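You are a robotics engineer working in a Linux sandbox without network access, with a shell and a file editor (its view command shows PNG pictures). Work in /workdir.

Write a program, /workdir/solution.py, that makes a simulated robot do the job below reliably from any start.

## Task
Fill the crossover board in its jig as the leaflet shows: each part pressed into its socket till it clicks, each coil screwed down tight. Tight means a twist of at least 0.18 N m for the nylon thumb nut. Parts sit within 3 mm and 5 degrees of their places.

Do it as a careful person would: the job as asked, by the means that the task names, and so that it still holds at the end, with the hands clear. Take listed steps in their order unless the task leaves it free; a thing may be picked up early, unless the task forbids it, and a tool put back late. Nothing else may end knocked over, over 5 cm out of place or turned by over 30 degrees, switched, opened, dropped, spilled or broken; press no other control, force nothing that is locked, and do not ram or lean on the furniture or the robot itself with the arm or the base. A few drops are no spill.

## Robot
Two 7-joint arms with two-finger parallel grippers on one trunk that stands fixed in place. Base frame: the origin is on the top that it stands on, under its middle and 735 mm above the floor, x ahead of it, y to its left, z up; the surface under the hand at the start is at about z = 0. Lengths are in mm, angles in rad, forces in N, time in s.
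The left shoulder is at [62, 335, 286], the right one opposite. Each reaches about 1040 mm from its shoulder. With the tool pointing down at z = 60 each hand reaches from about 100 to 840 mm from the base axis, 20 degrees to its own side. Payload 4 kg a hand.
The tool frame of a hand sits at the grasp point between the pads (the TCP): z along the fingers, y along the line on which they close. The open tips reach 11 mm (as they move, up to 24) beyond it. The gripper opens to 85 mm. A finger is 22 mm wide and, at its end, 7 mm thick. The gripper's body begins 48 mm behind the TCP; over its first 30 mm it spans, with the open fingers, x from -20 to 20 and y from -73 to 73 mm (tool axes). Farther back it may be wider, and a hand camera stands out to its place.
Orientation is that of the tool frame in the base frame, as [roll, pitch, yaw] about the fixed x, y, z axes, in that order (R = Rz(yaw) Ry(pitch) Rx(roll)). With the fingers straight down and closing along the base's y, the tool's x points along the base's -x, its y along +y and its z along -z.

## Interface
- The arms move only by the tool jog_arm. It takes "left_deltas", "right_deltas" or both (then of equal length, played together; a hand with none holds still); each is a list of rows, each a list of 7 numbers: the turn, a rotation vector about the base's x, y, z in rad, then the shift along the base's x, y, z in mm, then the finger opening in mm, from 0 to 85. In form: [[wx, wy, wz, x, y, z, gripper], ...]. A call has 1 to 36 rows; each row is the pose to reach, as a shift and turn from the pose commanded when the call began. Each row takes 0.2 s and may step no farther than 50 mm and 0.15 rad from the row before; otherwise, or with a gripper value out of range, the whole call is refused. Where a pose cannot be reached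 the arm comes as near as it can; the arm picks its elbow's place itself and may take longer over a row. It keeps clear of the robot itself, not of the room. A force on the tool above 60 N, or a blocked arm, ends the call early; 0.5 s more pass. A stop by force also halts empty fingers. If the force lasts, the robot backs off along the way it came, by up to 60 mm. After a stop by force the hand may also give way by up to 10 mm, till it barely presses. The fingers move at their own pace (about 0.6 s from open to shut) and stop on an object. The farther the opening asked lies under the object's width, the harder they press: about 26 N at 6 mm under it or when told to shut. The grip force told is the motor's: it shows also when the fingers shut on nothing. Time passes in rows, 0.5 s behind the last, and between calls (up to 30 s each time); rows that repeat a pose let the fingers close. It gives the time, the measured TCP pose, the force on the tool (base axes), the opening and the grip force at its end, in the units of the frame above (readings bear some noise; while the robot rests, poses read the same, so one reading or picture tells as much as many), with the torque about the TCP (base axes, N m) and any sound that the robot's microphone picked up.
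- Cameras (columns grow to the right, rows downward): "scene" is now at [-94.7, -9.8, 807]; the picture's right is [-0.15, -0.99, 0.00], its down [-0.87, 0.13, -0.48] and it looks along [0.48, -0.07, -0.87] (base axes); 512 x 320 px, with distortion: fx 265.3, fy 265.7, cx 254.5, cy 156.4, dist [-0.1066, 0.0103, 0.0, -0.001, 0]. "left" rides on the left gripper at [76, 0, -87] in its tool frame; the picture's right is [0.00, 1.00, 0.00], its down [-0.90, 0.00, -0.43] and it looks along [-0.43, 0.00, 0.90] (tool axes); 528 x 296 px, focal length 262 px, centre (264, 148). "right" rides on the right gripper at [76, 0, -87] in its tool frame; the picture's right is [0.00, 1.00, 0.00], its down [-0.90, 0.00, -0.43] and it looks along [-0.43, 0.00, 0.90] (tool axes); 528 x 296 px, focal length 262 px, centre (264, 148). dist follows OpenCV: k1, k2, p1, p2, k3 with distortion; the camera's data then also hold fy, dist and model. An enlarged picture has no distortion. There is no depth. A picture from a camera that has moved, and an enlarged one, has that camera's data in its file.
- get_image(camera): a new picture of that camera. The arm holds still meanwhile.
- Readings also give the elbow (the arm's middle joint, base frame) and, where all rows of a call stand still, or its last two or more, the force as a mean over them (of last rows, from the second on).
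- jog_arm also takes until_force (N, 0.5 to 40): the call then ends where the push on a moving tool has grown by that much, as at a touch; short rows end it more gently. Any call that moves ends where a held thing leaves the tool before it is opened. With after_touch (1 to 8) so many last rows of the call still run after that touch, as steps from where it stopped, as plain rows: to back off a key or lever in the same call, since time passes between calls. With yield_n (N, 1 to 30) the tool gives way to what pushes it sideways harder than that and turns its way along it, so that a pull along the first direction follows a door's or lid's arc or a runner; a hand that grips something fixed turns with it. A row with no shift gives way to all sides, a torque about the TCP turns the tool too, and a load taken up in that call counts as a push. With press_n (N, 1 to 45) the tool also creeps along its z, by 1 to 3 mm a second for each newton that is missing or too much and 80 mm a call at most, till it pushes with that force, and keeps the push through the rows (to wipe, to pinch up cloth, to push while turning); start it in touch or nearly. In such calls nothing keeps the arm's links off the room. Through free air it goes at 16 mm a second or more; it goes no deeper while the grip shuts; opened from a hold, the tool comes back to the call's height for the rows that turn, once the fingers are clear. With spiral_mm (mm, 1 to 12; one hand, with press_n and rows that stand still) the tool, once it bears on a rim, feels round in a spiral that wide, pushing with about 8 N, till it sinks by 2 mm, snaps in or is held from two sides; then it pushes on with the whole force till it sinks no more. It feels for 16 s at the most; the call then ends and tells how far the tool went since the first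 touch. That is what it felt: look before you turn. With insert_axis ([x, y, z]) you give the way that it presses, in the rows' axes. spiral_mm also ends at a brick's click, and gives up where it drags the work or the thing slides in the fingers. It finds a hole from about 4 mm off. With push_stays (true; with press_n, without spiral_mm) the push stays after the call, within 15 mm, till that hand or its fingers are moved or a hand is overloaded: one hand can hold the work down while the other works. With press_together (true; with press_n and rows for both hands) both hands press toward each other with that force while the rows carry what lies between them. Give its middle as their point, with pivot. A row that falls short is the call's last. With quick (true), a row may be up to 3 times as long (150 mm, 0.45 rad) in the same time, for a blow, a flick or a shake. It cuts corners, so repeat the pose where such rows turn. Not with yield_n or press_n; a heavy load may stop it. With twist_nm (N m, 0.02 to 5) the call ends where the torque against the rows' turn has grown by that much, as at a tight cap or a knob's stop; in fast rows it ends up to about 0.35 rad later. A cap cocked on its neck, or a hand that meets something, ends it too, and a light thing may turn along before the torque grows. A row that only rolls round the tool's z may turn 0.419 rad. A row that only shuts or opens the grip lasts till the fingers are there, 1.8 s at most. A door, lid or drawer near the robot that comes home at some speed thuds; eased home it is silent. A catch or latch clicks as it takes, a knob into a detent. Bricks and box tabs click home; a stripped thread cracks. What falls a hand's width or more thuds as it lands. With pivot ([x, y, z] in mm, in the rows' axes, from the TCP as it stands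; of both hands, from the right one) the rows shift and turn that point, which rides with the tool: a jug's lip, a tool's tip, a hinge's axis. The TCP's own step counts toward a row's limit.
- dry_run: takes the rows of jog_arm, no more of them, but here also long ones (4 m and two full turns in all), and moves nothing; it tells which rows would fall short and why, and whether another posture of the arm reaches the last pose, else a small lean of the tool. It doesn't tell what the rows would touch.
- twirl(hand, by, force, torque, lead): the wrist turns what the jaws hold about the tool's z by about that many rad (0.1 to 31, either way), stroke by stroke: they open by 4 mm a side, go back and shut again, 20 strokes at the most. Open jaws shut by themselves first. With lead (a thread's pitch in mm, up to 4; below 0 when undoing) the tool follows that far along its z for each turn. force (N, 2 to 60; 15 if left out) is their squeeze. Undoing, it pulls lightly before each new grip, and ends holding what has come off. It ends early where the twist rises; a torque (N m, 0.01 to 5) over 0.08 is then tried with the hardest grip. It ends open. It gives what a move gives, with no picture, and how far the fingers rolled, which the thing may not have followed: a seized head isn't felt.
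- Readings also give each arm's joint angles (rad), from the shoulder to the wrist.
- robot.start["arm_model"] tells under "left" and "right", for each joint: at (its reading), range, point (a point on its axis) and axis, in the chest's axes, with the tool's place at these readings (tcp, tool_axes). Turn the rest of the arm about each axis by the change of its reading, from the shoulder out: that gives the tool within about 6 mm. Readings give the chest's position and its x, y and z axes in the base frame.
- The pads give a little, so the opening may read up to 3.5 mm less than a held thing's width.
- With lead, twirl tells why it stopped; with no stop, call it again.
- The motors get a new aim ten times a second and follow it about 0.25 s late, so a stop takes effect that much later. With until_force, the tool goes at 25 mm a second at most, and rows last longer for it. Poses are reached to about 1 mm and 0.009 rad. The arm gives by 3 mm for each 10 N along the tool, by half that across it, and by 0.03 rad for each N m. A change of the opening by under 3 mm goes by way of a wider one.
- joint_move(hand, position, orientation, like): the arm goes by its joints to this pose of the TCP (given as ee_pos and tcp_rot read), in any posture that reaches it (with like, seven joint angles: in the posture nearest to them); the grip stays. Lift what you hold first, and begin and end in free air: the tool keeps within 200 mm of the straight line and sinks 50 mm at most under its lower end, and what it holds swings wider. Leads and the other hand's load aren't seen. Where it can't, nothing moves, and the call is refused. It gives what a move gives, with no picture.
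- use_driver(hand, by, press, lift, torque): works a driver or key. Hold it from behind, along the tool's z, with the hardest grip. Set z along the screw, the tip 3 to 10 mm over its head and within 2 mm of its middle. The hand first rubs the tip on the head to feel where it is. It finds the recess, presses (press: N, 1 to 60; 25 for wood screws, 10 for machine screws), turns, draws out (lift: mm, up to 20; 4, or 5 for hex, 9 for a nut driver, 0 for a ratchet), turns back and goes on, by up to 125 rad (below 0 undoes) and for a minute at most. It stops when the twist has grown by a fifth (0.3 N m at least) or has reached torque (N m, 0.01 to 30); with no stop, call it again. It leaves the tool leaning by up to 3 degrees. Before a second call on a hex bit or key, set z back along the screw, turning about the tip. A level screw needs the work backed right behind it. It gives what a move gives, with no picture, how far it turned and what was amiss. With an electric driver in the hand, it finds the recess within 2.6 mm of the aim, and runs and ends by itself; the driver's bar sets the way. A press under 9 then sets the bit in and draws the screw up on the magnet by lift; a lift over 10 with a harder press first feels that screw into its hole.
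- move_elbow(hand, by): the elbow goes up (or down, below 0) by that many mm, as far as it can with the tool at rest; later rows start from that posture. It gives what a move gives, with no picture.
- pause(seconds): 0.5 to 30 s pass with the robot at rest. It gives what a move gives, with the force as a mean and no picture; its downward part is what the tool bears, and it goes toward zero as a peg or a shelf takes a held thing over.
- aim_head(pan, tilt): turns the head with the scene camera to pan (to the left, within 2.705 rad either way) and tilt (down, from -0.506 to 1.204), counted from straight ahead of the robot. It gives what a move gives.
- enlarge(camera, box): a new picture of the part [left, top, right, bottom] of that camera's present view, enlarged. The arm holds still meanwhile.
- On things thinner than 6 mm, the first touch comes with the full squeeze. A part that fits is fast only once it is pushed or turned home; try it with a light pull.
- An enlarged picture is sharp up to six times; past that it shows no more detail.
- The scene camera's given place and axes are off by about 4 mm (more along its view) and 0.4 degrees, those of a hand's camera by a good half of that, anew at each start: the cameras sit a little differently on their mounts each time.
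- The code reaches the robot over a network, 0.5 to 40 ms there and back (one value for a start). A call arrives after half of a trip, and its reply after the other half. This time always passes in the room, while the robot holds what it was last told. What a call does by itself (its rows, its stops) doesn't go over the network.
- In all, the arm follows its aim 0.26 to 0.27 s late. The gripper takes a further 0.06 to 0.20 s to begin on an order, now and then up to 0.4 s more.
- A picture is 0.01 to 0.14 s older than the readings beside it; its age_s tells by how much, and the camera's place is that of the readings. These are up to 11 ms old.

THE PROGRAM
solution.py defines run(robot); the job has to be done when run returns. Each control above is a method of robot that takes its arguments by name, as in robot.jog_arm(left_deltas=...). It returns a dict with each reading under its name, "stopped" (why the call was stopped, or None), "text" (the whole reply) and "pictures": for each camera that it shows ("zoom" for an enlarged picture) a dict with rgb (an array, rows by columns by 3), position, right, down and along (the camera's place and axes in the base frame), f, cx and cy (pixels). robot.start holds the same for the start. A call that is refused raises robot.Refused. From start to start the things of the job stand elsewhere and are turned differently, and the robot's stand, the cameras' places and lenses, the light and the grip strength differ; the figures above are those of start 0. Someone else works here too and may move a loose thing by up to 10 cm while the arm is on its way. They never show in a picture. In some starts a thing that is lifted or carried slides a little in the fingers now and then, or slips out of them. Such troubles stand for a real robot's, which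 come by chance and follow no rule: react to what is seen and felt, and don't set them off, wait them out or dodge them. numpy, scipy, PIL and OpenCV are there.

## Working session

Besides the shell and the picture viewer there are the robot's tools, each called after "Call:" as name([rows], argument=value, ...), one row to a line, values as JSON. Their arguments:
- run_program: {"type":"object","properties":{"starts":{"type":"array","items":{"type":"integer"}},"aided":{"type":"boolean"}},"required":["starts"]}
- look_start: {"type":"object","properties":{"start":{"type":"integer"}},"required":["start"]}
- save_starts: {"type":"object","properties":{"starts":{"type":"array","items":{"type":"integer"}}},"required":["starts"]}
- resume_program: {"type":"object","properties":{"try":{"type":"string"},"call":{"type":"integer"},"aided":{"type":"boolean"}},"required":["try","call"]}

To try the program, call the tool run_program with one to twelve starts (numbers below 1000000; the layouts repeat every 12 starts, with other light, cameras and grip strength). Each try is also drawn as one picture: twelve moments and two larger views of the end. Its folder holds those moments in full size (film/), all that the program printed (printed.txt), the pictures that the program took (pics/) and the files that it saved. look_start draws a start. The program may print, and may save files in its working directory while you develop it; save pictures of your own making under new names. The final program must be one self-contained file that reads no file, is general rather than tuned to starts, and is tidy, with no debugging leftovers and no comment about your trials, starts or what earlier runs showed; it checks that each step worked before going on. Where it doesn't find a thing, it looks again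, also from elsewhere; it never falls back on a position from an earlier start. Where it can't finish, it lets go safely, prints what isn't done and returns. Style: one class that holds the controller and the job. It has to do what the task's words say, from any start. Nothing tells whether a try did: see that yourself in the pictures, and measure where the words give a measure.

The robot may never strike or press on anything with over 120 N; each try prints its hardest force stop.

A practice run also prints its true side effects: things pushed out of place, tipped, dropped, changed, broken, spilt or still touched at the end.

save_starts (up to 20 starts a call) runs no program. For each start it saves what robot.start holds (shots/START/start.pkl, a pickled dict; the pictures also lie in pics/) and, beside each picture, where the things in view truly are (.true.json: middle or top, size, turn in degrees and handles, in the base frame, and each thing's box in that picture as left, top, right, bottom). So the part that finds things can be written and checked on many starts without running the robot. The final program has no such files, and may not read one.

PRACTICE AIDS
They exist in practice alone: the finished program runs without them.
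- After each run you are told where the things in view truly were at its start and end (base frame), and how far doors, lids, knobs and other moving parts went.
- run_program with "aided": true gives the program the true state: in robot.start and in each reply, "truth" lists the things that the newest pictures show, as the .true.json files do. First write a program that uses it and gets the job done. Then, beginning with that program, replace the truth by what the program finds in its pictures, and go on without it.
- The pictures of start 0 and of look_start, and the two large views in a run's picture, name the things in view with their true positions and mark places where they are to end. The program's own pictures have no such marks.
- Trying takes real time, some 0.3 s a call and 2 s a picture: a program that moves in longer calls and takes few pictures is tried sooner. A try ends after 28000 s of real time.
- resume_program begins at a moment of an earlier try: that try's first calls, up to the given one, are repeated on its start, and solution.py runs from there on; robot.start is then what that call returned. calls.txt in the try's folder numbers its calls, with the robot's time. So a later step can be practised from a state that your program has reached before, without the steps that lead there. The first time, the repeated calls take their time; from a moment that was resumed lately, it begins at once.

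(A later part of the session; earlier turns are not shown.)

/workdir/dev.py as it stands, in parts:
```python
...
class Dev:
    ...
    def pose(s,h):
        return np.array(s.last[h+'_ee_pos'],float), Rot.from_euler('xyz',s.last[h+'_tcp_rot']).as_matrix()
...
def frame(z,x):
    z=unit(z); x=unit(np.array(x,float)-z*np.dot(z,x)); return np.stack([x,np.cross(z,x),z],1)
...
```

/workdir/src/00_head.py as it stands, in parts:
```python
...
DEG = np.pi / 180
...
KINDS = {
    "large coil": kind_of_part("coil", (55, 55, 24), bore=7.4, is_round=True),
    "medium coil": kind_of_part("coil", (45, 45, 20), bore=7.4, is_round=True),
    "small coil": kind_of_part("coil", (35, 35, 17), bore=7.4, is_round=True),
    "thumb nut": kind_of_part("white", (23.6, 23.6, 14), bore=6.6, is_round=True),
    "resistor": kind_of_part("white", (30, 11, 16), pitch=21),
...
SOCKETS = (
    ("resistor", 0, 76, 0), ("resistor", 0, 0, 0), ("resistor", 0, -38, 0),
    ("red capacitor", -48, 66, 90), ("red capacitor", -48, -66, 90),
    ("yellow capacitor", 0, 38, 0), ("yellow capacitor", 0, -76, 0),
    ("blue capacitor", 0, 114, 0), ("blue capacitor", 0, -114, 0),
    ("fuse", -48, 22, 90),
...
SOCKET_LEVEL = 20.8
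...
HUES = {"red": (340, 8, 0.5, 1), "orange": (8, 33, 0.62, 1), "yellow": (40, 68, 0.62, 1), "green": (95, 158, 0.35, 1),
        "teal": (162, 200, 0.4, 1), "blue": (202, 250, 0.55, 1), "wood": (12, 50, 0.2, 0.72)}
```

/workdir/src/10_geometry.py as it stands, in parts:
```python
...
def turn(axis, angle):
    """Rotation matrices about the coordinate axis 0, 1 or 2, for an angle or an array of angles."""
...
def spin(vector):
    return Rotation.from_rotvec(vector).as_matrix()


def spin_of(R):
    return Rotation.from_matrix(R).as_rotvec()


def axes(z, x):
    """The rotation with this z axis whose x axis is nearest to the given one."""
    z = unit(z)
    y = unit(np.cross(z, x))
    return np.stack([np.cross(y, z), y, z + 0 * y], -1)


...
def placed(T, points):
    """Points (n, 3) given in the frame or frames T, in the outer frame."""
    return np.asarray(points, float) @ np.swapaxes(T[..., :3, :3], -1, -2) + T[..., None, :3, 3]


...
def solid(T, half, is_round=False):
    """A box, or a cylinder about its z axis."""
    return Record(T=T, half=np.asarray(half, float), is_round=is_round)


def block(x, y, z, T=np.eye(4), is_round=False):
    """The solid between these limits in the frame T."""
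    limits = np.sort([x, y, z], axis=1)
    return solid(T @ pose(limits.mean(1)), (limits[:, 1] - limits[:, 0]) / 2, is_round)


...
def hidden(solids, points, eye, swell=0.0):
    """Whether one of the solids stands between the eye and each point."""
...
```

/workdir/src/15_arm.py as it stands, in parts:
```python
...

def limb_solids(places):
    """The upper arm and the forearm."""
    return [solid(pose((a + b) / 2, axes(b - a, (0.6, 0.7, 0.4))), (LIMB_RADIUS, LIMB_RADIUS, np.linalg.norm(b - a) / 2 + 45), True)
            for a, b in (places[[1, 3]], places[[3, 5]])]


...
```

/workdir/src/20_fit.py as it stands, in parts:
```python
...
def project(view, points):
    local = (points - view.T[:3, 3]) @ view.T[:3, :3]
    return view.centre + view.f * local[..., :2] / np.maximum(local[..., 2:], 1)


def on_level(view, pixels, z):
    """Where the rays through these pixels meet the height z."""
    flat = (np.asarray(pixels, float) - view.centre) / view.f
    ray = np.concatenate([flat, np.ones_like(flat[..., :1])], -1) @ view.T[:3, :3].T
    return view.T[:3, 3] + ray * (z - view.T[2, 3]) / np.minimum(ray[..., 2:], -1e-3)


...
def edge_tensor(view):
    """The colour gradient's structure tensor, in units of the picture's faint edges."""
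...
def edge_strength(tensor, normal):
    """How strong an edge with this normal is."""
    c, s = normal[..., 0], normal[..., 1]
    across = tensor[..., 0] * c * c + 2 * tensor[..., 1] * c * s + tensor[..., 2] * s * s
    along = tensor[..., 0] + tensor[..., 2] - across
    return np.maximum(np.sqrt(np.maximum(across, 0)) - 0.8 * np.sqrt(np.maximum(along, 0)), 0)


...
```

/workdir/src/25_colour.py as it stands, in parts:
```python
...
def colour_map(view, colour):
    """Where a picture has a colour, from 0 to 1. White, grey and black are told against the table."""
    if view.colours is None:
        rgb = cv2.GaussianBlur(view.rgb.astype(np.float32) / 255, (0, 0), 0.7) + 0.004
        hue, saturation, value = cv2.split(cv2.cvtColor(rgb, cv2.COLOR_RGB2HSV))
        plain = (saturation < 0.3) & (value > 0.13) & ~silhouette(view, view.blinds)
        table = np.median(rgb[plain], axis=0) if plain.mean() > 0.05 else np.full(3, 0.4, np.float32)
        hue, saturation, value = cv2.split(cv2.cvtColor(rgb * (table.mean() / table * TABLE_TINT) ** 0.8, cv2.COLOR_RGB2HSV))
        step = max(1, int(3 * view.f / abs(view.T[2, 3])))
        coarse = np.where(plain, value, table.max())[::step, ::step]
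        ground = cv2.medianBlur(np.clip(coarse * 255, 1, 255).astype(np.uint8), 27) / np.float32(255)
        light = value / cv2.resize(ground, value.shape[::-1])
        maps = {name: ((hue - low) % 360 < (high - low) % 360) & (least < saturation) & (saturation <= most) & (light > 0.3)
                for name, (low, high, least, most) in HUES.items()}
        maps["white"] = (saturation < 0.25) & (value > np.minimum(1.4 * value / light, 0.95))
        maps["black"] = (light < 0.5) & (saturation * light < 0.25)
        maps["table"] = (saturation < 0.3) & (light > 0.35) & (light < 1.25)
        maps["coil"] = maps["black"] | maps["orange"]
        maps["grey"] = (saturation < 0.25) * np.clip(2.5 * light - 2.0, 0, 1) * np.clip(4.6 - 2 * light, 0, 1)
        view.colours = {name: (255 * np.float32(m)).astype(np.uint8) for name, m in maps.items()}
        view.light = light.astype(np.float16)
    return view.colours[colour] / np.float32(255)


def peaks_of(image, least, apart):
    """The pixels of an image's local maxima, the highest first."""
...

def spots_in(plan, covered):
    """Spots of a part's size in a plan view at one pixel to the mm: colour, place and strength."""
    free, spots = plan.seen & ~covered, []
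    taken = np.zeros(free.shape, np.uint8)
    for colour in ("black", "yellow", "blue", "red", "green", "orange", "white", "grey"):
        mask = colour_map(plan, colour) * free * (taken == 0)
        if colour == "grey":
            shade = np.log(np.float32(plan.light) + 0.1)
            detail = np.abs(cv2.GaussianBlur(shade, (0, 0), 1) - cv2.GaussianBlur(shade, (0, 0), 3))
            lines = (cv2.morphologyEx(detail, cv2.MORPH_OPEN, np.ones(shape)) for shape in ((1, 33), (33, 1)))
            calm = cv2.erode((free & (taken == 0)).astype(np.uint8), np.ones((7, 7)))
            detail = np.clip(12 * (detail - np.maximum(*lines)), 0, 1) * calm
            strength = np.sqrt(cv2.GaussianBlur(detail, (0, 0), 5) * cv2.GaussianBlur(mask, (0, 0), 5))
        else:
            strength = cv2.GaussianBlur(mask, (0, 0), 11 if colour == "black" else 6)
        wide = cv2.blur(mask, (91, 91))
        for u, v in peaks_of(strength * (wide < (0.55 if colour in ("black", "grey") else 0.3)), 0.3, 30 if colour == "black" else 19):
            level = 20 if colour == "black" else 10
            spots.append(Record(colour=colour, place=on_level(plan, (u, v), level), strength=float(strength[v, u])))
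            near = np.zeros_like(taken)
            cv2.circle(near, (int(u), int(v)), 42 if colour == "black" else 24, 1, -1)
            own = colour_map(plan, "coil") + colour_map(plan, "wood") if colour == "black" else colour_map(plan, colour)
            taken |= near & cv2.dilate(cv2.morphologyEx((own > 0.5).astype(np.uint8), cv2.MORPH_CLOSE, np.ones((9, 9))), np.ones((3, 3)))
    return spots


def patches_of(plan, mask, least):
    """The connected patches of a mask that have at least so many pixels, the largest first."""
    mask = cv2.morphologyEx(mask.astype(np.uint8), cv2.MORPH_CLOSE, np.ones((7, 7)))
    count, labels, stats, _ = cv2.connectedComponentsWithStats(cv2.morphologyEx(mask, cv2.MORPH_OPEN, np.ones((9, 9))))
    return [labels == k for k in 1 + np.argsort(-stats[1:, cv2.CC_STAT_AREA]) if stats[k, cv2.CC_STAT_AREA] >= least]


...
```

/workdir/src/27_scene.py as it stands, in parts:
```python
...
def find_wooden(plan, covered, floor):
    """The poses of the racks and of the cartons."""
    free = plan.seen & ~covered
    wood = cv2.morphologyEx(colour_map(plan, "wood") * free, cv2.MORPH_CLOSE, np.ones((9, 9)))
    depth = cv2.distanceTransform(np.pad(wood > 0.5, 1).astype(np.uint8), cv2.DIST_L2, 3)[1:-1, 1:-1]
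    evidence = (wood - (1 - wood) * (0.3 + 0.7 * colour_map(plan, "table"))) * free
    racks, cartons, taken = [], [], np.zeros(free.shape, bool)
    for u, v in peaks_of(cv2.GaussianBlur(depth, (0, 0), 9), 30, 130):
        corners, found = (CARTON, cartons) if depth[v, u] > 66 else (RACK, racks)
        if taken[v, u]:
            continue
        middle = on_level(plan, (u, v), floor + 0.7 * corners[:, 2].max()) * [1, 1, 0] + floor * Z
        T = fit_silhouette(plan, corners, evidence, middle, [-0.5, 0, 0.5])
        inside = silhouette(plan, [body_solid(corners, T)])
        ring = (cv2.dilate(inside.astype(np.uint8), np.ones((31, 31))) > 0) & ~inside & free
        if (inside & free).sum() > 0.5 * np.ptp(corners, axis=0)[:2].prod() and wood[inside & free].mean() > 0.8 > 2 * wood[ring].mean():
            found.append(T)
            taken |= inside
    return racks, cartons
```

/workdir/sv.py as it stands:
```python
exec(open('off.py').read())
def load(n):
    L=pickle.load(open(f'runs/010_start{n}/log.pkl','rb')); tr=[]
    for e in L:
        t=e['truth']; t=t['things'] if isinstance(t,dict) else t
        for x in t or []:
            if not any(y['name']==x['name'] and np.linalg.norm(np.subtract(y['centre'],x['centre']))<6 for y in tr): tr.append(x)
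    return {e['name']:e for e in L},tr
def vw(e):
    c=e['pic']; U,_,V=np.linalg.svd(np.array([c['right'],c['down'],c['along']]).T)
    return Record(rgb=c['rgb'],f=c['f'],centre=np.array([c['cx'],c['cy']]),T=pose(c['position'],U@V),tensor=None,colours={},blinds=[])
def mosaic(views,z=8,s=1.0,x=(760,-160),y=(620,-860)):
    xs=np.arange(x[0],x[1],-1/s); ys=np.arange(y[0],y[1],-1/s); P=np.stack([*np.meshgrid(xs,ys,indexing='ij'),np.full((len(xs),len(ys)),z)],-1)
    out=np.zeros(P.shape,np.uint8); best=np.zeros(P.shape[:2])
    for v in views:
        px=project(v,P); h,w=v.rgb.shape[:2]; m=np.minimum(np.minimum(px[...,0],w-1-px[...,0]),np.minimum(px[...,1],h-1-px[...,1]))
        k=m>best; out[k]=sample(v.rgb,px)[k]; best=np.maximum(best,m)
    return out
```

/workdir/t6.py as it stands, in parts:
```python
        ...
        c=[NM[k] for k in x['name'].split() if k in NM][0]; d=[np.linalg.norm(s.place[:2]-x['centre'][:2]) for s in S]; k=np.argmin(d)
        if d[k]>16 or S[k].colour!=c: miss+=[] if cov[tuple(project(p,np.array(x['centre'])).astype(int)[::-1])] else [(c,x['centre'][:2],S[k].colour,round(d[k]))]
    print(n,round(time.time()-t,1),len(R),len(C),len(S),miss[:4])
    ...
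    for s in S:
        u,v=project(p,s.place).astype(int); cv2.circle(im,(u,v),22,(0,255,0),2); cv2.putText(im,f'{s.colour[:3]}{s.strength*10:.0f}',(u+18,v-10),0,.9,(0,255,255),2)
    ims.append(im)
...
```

View /workdir/my/a.png

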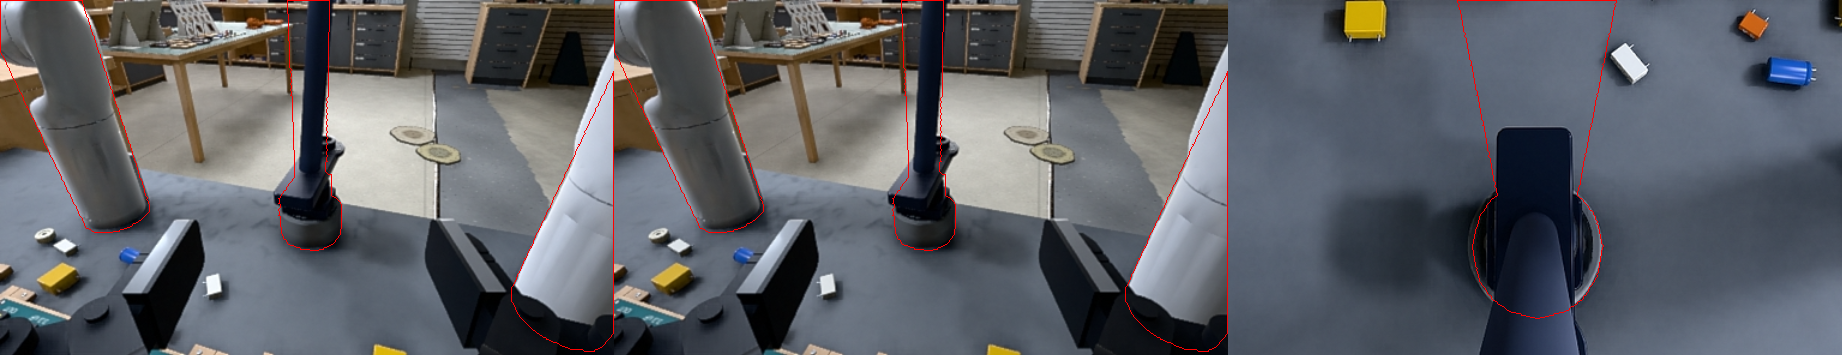

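```bash
cd /workdir; python3 - <<'EOF'
s=open('src/15_arm.py').read()
a=s.index('def limb_solids')
s=s[:a]+'''def rod(a, b, radius, excess=0.0):
    return solid(pose((a + b) / 2, axes(b - a, (0.6, 0.7, 0.4))), (radius, radius, np.linalg.norm(b - a) / 2 + excess), True)


def limb_solids(places):
    """The upper arm and the forearm."""
    return [rod(places[1], places[3], LIMB_RADIUS + 12, 45), rod(places[3], places[5], LIMB_RADIUS, 45)]


def trunk_solids(arms):
    """What stands still of the robot: the head's pole with its foot and plate, and the arms' bases."""
    return [rod(0 * Z, 42 * Z, 51), block((-110, 57), (-27, 27), (55, 92)), rod(np.r_[-6, 0, 80], np.r_[-140, 0, 650], 22)] + [
        solid for arm in arms for solid in (rod(arm.base * [1, 1, 0], arm.base, 49), rod(arm.base, arm.shoulder, 57, 30))]
'''.replace("solid for arm in arms for solid in","s for arm in arms for s in")
open('src/15_arm.py','w').write(s)
s=open('src/25_colour.py').read()
a=s.index('def spots_in'); b=s.index('def patches_of')
s=s[:a]+'''def enclosure(plan, free, near, far):
    """From how many sides sharp edges, between two distances away, face each pixel."""
    tensor, total = cv2.resize(edge_tensor(plan), None, fx=0.5, fy=0.5, interpolation=cv2.INTER_AREA), 0
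    free = cv2.resize(cv2.erode(free.astype(np.uint8), np.ones((5, 5))), tensor.shape[1::-1])
    offsets = 2 * np.stack(np.meshgrid(*[np.arange(-(far // 2) - 1, far // 2 + 2)] * 2), -1)
    for normal in turn(2, np.arange(6) * 30 * DEG)[:, :2, 0].astype(np.float32):
        edges = cv2.GaussianBlur(np.clip(edge_strength(tensor, normal) - 0.25, 0, 1), (0, 0), 0.7)
        edges = np.where(free, edges, 0.45).astype(np.float32)
        for way in (normal, -normal):
            out, across = offsets @ way, offsets @ [way[1], -way[0]]
            total = total + cv2.dilate(edges, ((near <= out) & (out <= far) & (np.abs(across) < 3)).astype(np.uint8))
    return cv2.resize(cv2.GaussianBlur(total / 12, (0, 0), 1), plan.rgb.shape[1::-1])


def spots_in(plan, covered):
    """Spots of a part's size in a plan view at one pixel to the mm: colour, place and strength."""
    free, spots = plan.seen & ~covered, []
    taken = np.zeros(free.shape, np.uint8)
    small, large = enclosure(plan, free, 4, 19), enclosure(plan, free, 14, 36)
    for colour in ("black", "yellow", "blue", "red", "green", "orange", "white", "grey"):
        mask, coil = colour_map(plan, colour) * free * (taken == 0), colour == "black"
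        strength = cv2.GaussianBlur(mask, (0, 0), 11 if coil else 5) * (large if coil else small)
        if colour == "grey":
            others = cv2.GaussianBlur(np.maximum(taken, colour_map(plan, "wood")), (0, 0), 7)
            strength = small * np.clip(2 * cv2.GaussianBlur(mask, (0, 0), 4), 0, 1) * np.clip(1.1 - 2.2 * others, 0, 1)
        lone = cv2.blur(mask, (91, 91)) < (1 if colour == "grey" else 0.55 if coil else 0.3)
        for u, v in peaks_of(strength * lone, 0.42 if colour == "grey" else 0.28, 34 if coil else 21):
            spots.append(Record(colour=colour, place=on_level(plan, (u, v), 20 if coil else 10), strength=float(strength[v, u])))
            own = colour_map(plan, "coil") + colour_map(plan, "wood") if coil else colour_map(plan, colour)
            own = cv2.dilate(cv2.morphologyEx((own > 0.5).astype(np.uint8), cv2.MORPH_CLOSE, np.ones((9, 9))), np.ones((5, 5)))
            taken |= cv2.circle(np.zeros_like(taken), (int(u), int(v)), 42 if coil else 24, 1, -1) & own
    return spots


'''+s[b:]
s=s.replace("plain = (saturation < 0.3) & (value > 0.13) &","plain = (saturation < 0.35) & (value > 0.05) &").replace("np.minimum(1.4 * value / light, 0.95)","np.minimum(1.5 * value / light, 0.95)")
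s=s.replace('''(light < 0.5) & (saturation * light < 0.25)''','''(saturation * light < 0.25) * np.clip(3 - 5 * light, 0, 1)''').replace('''maps["black"] | maps["orange"]''','''np.maximum(maps["black"], maps["orange"])''')
s=s.replace("np.clip(2.5 * light - 2.0, 0, 1) * np.clip(4.6 - 2 * light, 0, 1)","np.clip(3 * light - 2.2, 0, 1)")
open('src/25_colour.py','w').write(s)
s=open('t6.py').read()
s=s.replace("{s.colour[:3]}","{s.colour[:3] if s.colour!='grey' else 'G'}").replace("or S[k].colour!=c","or (S[k].colour!=c and (c,S[k].colour)!=('grey','white'))")
open('t6.py','w').write(s)
EOF
python3 t6.py
```

```text
12 2.7 2 2 73 []
13 2.6 1 1 68 [('blue', [582.0, 54.0], 'black', 18)]
14 2.3 2 2 64 []
15 2.5 1 0 90 [('black', [91.0, -60.0], 'black', 21)]
16 2.9 2 2 59 [('blue', [310.0, 343.0], 'blue', 16), ('yellow', [285.0, -541.0], 'yellow', 19)]
17 2.5 2 1 77 [('black', [303.0, 315.0], 'orange', 23), ('orange', [406.0, -551.0], 'orange', 18), ('white', [430.0, -497.0], 'white', 18)]
18 2.5 2 2 62 []
19 2.4 2 2 81 [('black', [439.0, 63.0], 'grey', 17)]
20 2.5 2 1 64 [('grey', [431.0, -542.0], 'grey', 16)]
21 2.3 1 2 68 [('grey', [327.0, -35.0], 'black', 16)]
22 2.6 2 2 80 [('black', [130.0, 7.0], 'grey', 4)]
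23 2.4 2 1 60 []/workdir/src/25_colour.py:88: RuntimeWarning: overflow encountered in add
  total = total + cv2.dilate(edges, ((near <= out) & (out <= far) & (np.abs(across) < 3)).astype(np.uint8))
/workdir/src/25_colour.py:99: RuntimeWarning: invalid value encountered in multiply
  strength = cv2.GaussianBlur(mask, (0, 0), 11 if coil else 5) * (large if coil else small)
```

View /workdir/my/a.png

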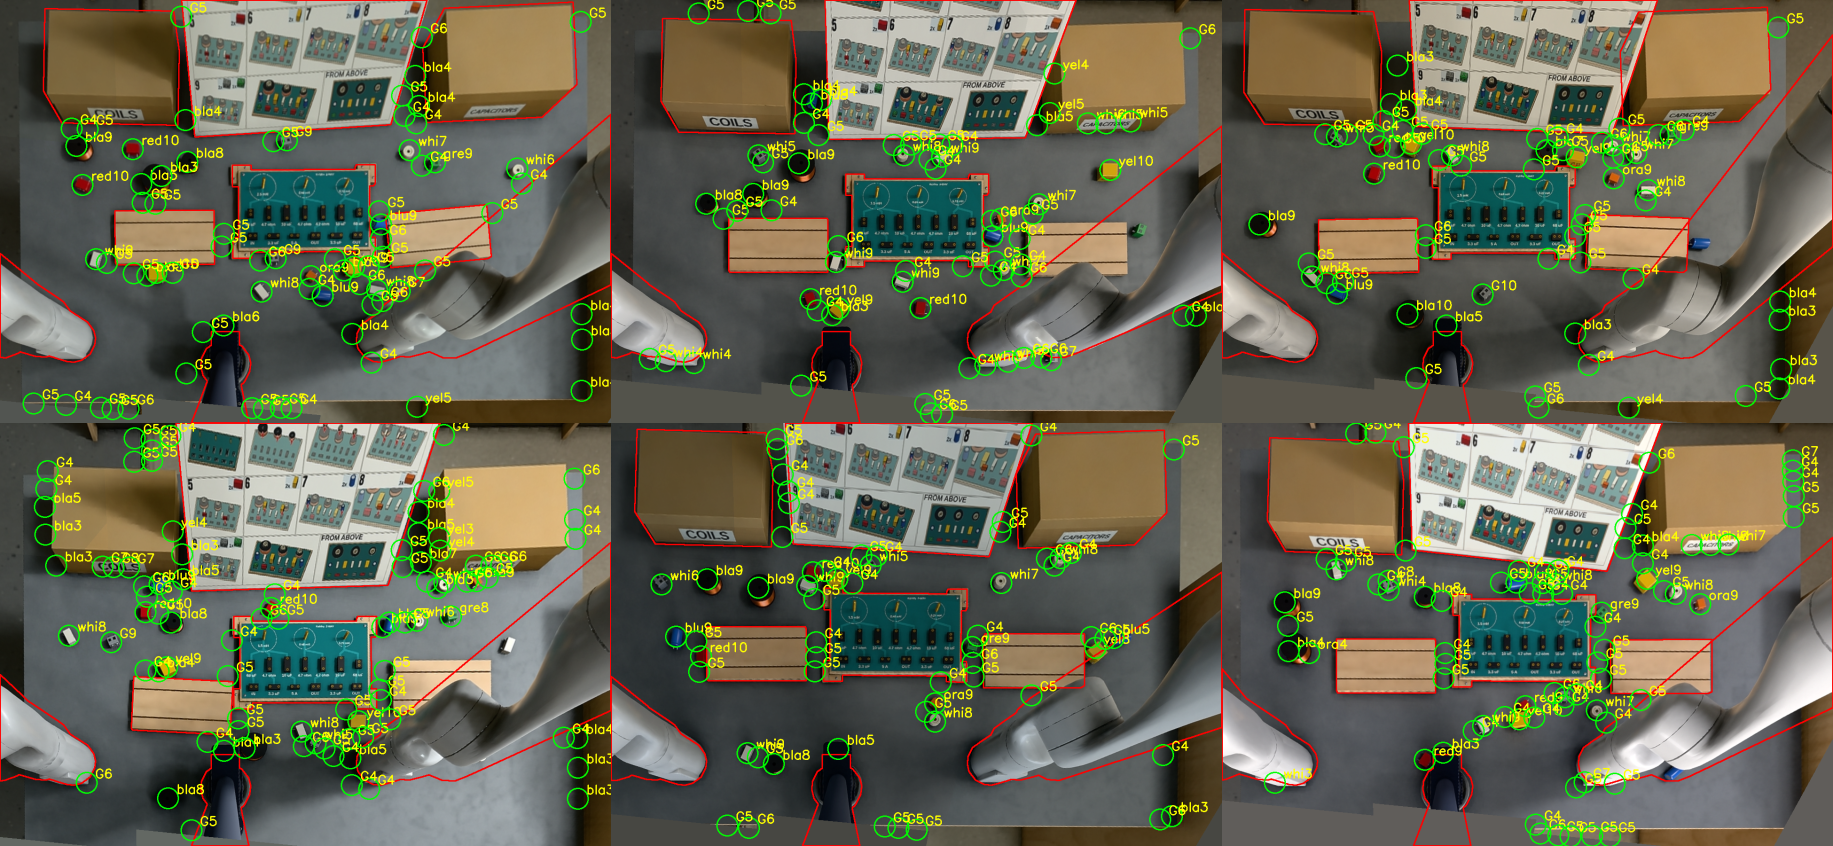

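```bash
cd /workdir; python3 - <<'EOF'
s=open('src/25_colour.py').read()
s=s.replace("(np.abs(across) < 3)).astype(np.uint8))","(np.abs(across) < 3)).astype(np.uint8), borderType=cv2.BORDER_REPLICATE)")
s=s.replace("total = total + cv2.dilate(edges, ((near <= out) & (out <= far) & (np.abs(across) < 3)).astype(np.uint8), borderType=cv2.BORDER_REPLICATE)",
"ray = ((near <= out) & (out <= far) & (np.abs(across) < 3)).astype(np.uint8)\n            total = total + cv2.dilate(edges, ray, borderType=cv2.BORDER_REPLICATE)")
s=s.replace("coarse = np.where(plain, value, table.max())[::step, ::step]","coarse = np.where(plain, np.maximum(value, 0.5 * table.max()), table.max())[::step, ::step]").replace("int(3 * view.f","round(4 * view.f").replace(".astype(np.uint8), 27)",".astype(np.uint8), 29)")
s=s.replace("(1 if colour == \"grey\" else 0.55 if coil else 0.3)","(1 if colour == \"grey\" else 0.75 if coil else 0.3)").replace("0.42 if colour == \"grey\" else 0.28","0.55 if colour == \"grey\" else 0.4 if coil else 0.3")
s=s.replace("(light > 0.3)\n","(light > 0.22)\n")
open('src/25_colour.py','w').write(s)
s=open('src/00_head.py').read()
s=s.replace('"wood": (12, 50, 0.2, 0.72)','"wood": (12, 48, 0.2, 0.95)')
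open('src/00_head.py','w').write(s)
s=open('src/15_arm.py').read()
s=s.replace("block((-110, 57), (-27, 27), (55, 92))","block((-110, 60), (-27, 27), (55, 92))")
open('src/15_arm.py','w').write(s)
s=open('src/27_scene.py').read()
s=s.replace('''        if (inside & free).sum() > 0.5 * np.ptp(corners, axis=0)[:2].prod() and wood[inside & free].mean() > 0.8 > 2 * wood[ring].mean():
''','''        shown = (inside & free).sum() > 0.55 * np.ptp(corners, axis=0)[:2].prod()
        if shown and wood[inside & free].mean() > 0.75 and wood[ring].mean() < 0.5:
''')
s+='''

def ring_places():
    return np.vstack([placed(pose((x, y, 0), turn(2, angle * DEG)), np.outer((-0.5, 0.5), KINDS[name].pitch * X))
                      for name, x, y, angle in SOCKETS])


def find_rings(view, board):
    """The pixels of the sockets' gold rings, near where the board's rough pose puts them; nan if not seen."""
    rings, scale, corner = ring_places(), 4, np.array([-90, -160])
    grid = np.stack(np.meshgrid(*(c + np.arange(n * scale) / scale for c, n in zip(corner, (140, 320))), [0]), -1)
    points = placed(board, grid.reshape(-1, 3)).reshape(grid.shape[:2] + (3,))
    gold = cv2.remap(view.rgb @ np.float32([0.5, 0.5, -0.7]), project(view, points).astype(np.float32), None, cv2.INTER_CUBIC)
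    radius = np.hypot(*np.meshgrid(*[np.arange(-13, 14) / scale] * 2))
    match = cv2.matchTemplate(gold, np.float32(np.exp(-((radius - 1.9) / 0.7) ** 2)), cv2.TM_CCOEFF_NORMED)
    match = np.pad(match, 13)
    loose, reach, best = cv2.dilate(np.maximum(match, 0) ** 2, np.ones((7, 7))), 22 * scale, (0, None)
    for angle in np.arange(-3, 3.1, 0.5) * DEG:
        at = np.rint(((rings @ turn(2, angle).T)[:, :2] - corner) * scale).astype(int)
        total = sum(loose[v - reach:v + reach, u - reach:u + reach] for u, v in at)
        _, score, _, shift = cv2.minMaxLoc(cv2.blur(total, (5, 5)))
        best = max(best, (score, at + shift - reach), key=lambda pair: pair[0])
    pixels = np.full((len(rings), 2), np.nan)
    for k, (u, v) in enumerate(best[1] if best[0] > 4 else ()):
        _, score, _, (i, j) = cv2.minMaxLoc(match[v - 7:v + 8, u - 7:u + 8])
        if score > 0.6 and 0 < min(i, j) and max(i, j) < 14:
            u, v = u + i - 7, v + j - 7
            fine = [(a - c) / (2 * (a + c - 2 * b)) for a, b, c in (match[v, u - 1:u + 2], match[v - 1:v + 2, u])]
            pixels[k] = project(view, placed(board, [np.r_[corner + np.add((u, v), fine) / scale, 0]]))[0]
    pixels[hidden(view.blinds, placed(board, rings), view.T[:3, 3], 4)] = np.nan
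    return pixels


def nudged(T, v):
    """A pose shifted by v[:3] and turned by v[3:] thousandths of a rad, in its own frame."""
    return T @ pose(v[:3], spin(v[3:] / 1000))


def calibrate(sightings, board):
    """The board's pose and how each camera is off its given place, from sightings (camera, view, ring pixels)."""
    cameras, rings = sorted({camera for camera, _, _ in sightings}), ring_places()
    board = pose(np.r_[board[:2, 3], SOCKET_LEVEL], board[:3, :3])
    spread = np.vstack([[30, 30, 0.4, 1, 1, 50]] + [[3, 3, 3, 5, 5, 5]] * len(cameras) + [[0.12] * 3 + [0.5] * 3] * len(sightings))

    def misses(x):
        x, result = x.reshape(-1, 6), [x / spread.ravel()]
        points = placed(nudged(board, x[0]), rings)
        for (camera, view, pixels), jitter in zip(sightings, x[1 + len(cameras):]):
            T = nudged(nudged(view.T, x[1 + cameras.index(camera)]), jitter)
            result.append(np.nan_to_num(project(Record(T=T, f=view.f, centre=view.centre), points) - pixels).ravel() / 0.08)
        return np.concatenate(result)

    x = np.zeros(spread.size)
    for loss in ("linear", "soft_l1"):
        x = least_squares(misses, x, loss=loss, f_scale=2, x_scale=spread.ravel(), ftol=1e-4).x
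    x = x.reshape(-1, 6)
    return nudged(board, x[0]), {camera: nudged(np.eye(4), v) for camera, v in zip(cameras, x[1:])}
'''
open('src/27_scene.py','w').write(s)
EOF
cat > t8.py <<'EOF'
exec(open('t2.py').read().split('ims=[]')[0])
XC[6:18]=0
S=[]; t=time.time(); B=pose([325,-160,20.8],turn(2,.02))
for n in('cal_left0','cal_left2','cal_left4','cal_right0','cal_right2','cal_right4'):
    v=view(n,n[4:-1]); px=find_rings(v,B); S.append((n[4:-1],v,px)); print(np.isfinite(px[:,0]).sum(),end=' ')
print(time.time()-t); B,c=calibrate(S,B); print(time.time()-t,B[:3,3],spin_of(B[:3,:3])*1000)
XC=pickle.load(open('my/cal0.pkl','rb')); R0=axes([-.4321,0,.9018],Y)
for h in c: print(h,R0@c[h][:3,3],spin_of(c[h][:3,:3])*1000,XC[6+6*(h=='left'):][:6])
EOF
python3 t8.py; python3 t6.py
```

```text
24 21 20 22 21 22 0.5521605014801025
0.7462062835693359 [ 315.05 -169.99   20.75] [-0.36  0.26 -0.04]
left [-3.98  0.91  0.96] [-2.33  2.58  3.78] [-3.58  0.95  0.81 -3.3   2.16  5.52]
right [ 1.46  1.03 -2.16] [-2.22  2.76 -2.31] [ 1.48  1.21 -2.45 -2.64  2.37  0.09]
12 2.2 2 2 29 []
13 2.1 1 1 38 []
14 2.2 3 2 28 []
15 2.3 1 2 30 []
16 2.4 3 2 25 [('blue', [310.0, 343.0], 'blue', 16), ('yellow', [285.0, -541.0], 'yellow', 19)]
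17 2.4 2 2 29 [('orange', [406.0, -551.0], 'orange', 18), ('white', [430.0, -497.0], 'white', 18)]
18 2.3 2 1 34 []
19 2.3 2 2 30 []
20 2.5 2 2 30 []
21 2.5 1 2 32 [('grey', [327.0, -35.0], 'black', 17)]
22 2.5 3 2 34 []
23 2.4 2 1 25 []
```

View /workdir/my/b.png

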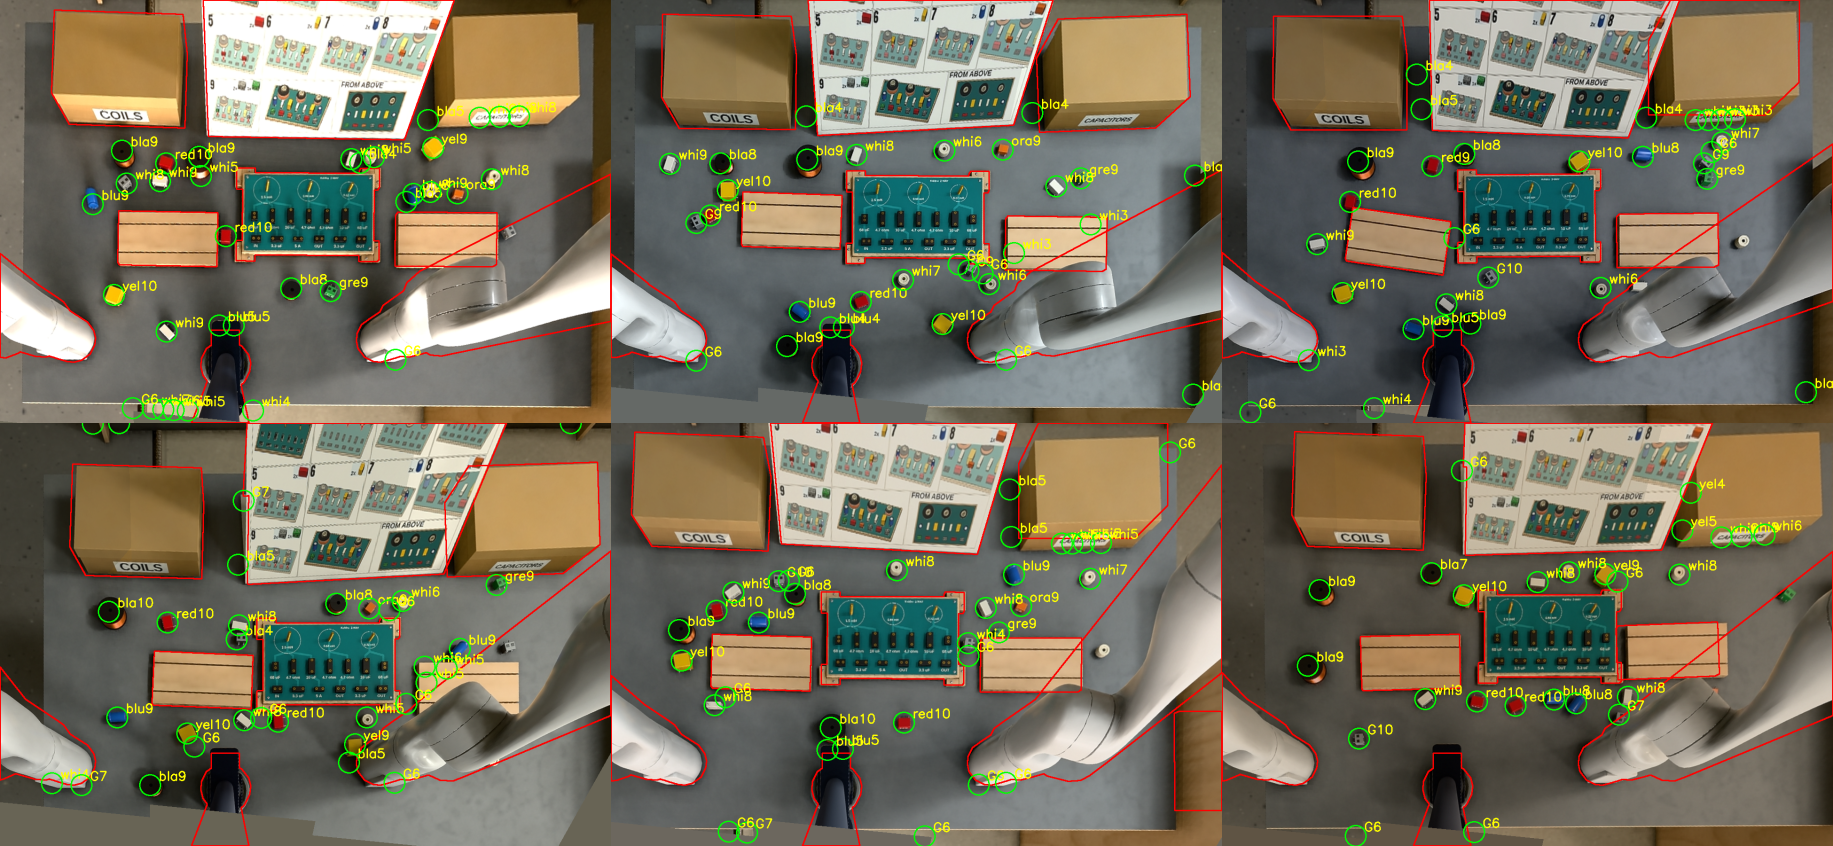

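```bash
cd /workdir; ls; ls src; wc -l src/*.py
```

```text
ba.py
ba2.py
dev.py
dims.py
e1.py
e2.py
e3.py
e4.py
e5.py
e6.py
kin.py
my
off.py
pics
runs
sheet.py
shots
solution.py
src
start0
sv.py
t.py
t2.py
t3.py
t4.py
t5.py
t6.py
t7.py
t8.py
00_head.py
10_geometry.py
15_arm.py
20_fit.py
25_colour.py
27_scene.py
   69 src/00_head.py
  158 src/10_geometry.py
   85 src/15_arm.py
  207 src/20_fit.py
  149 src/25_colour.py
  133 src/27_scene.py
  801 total
```

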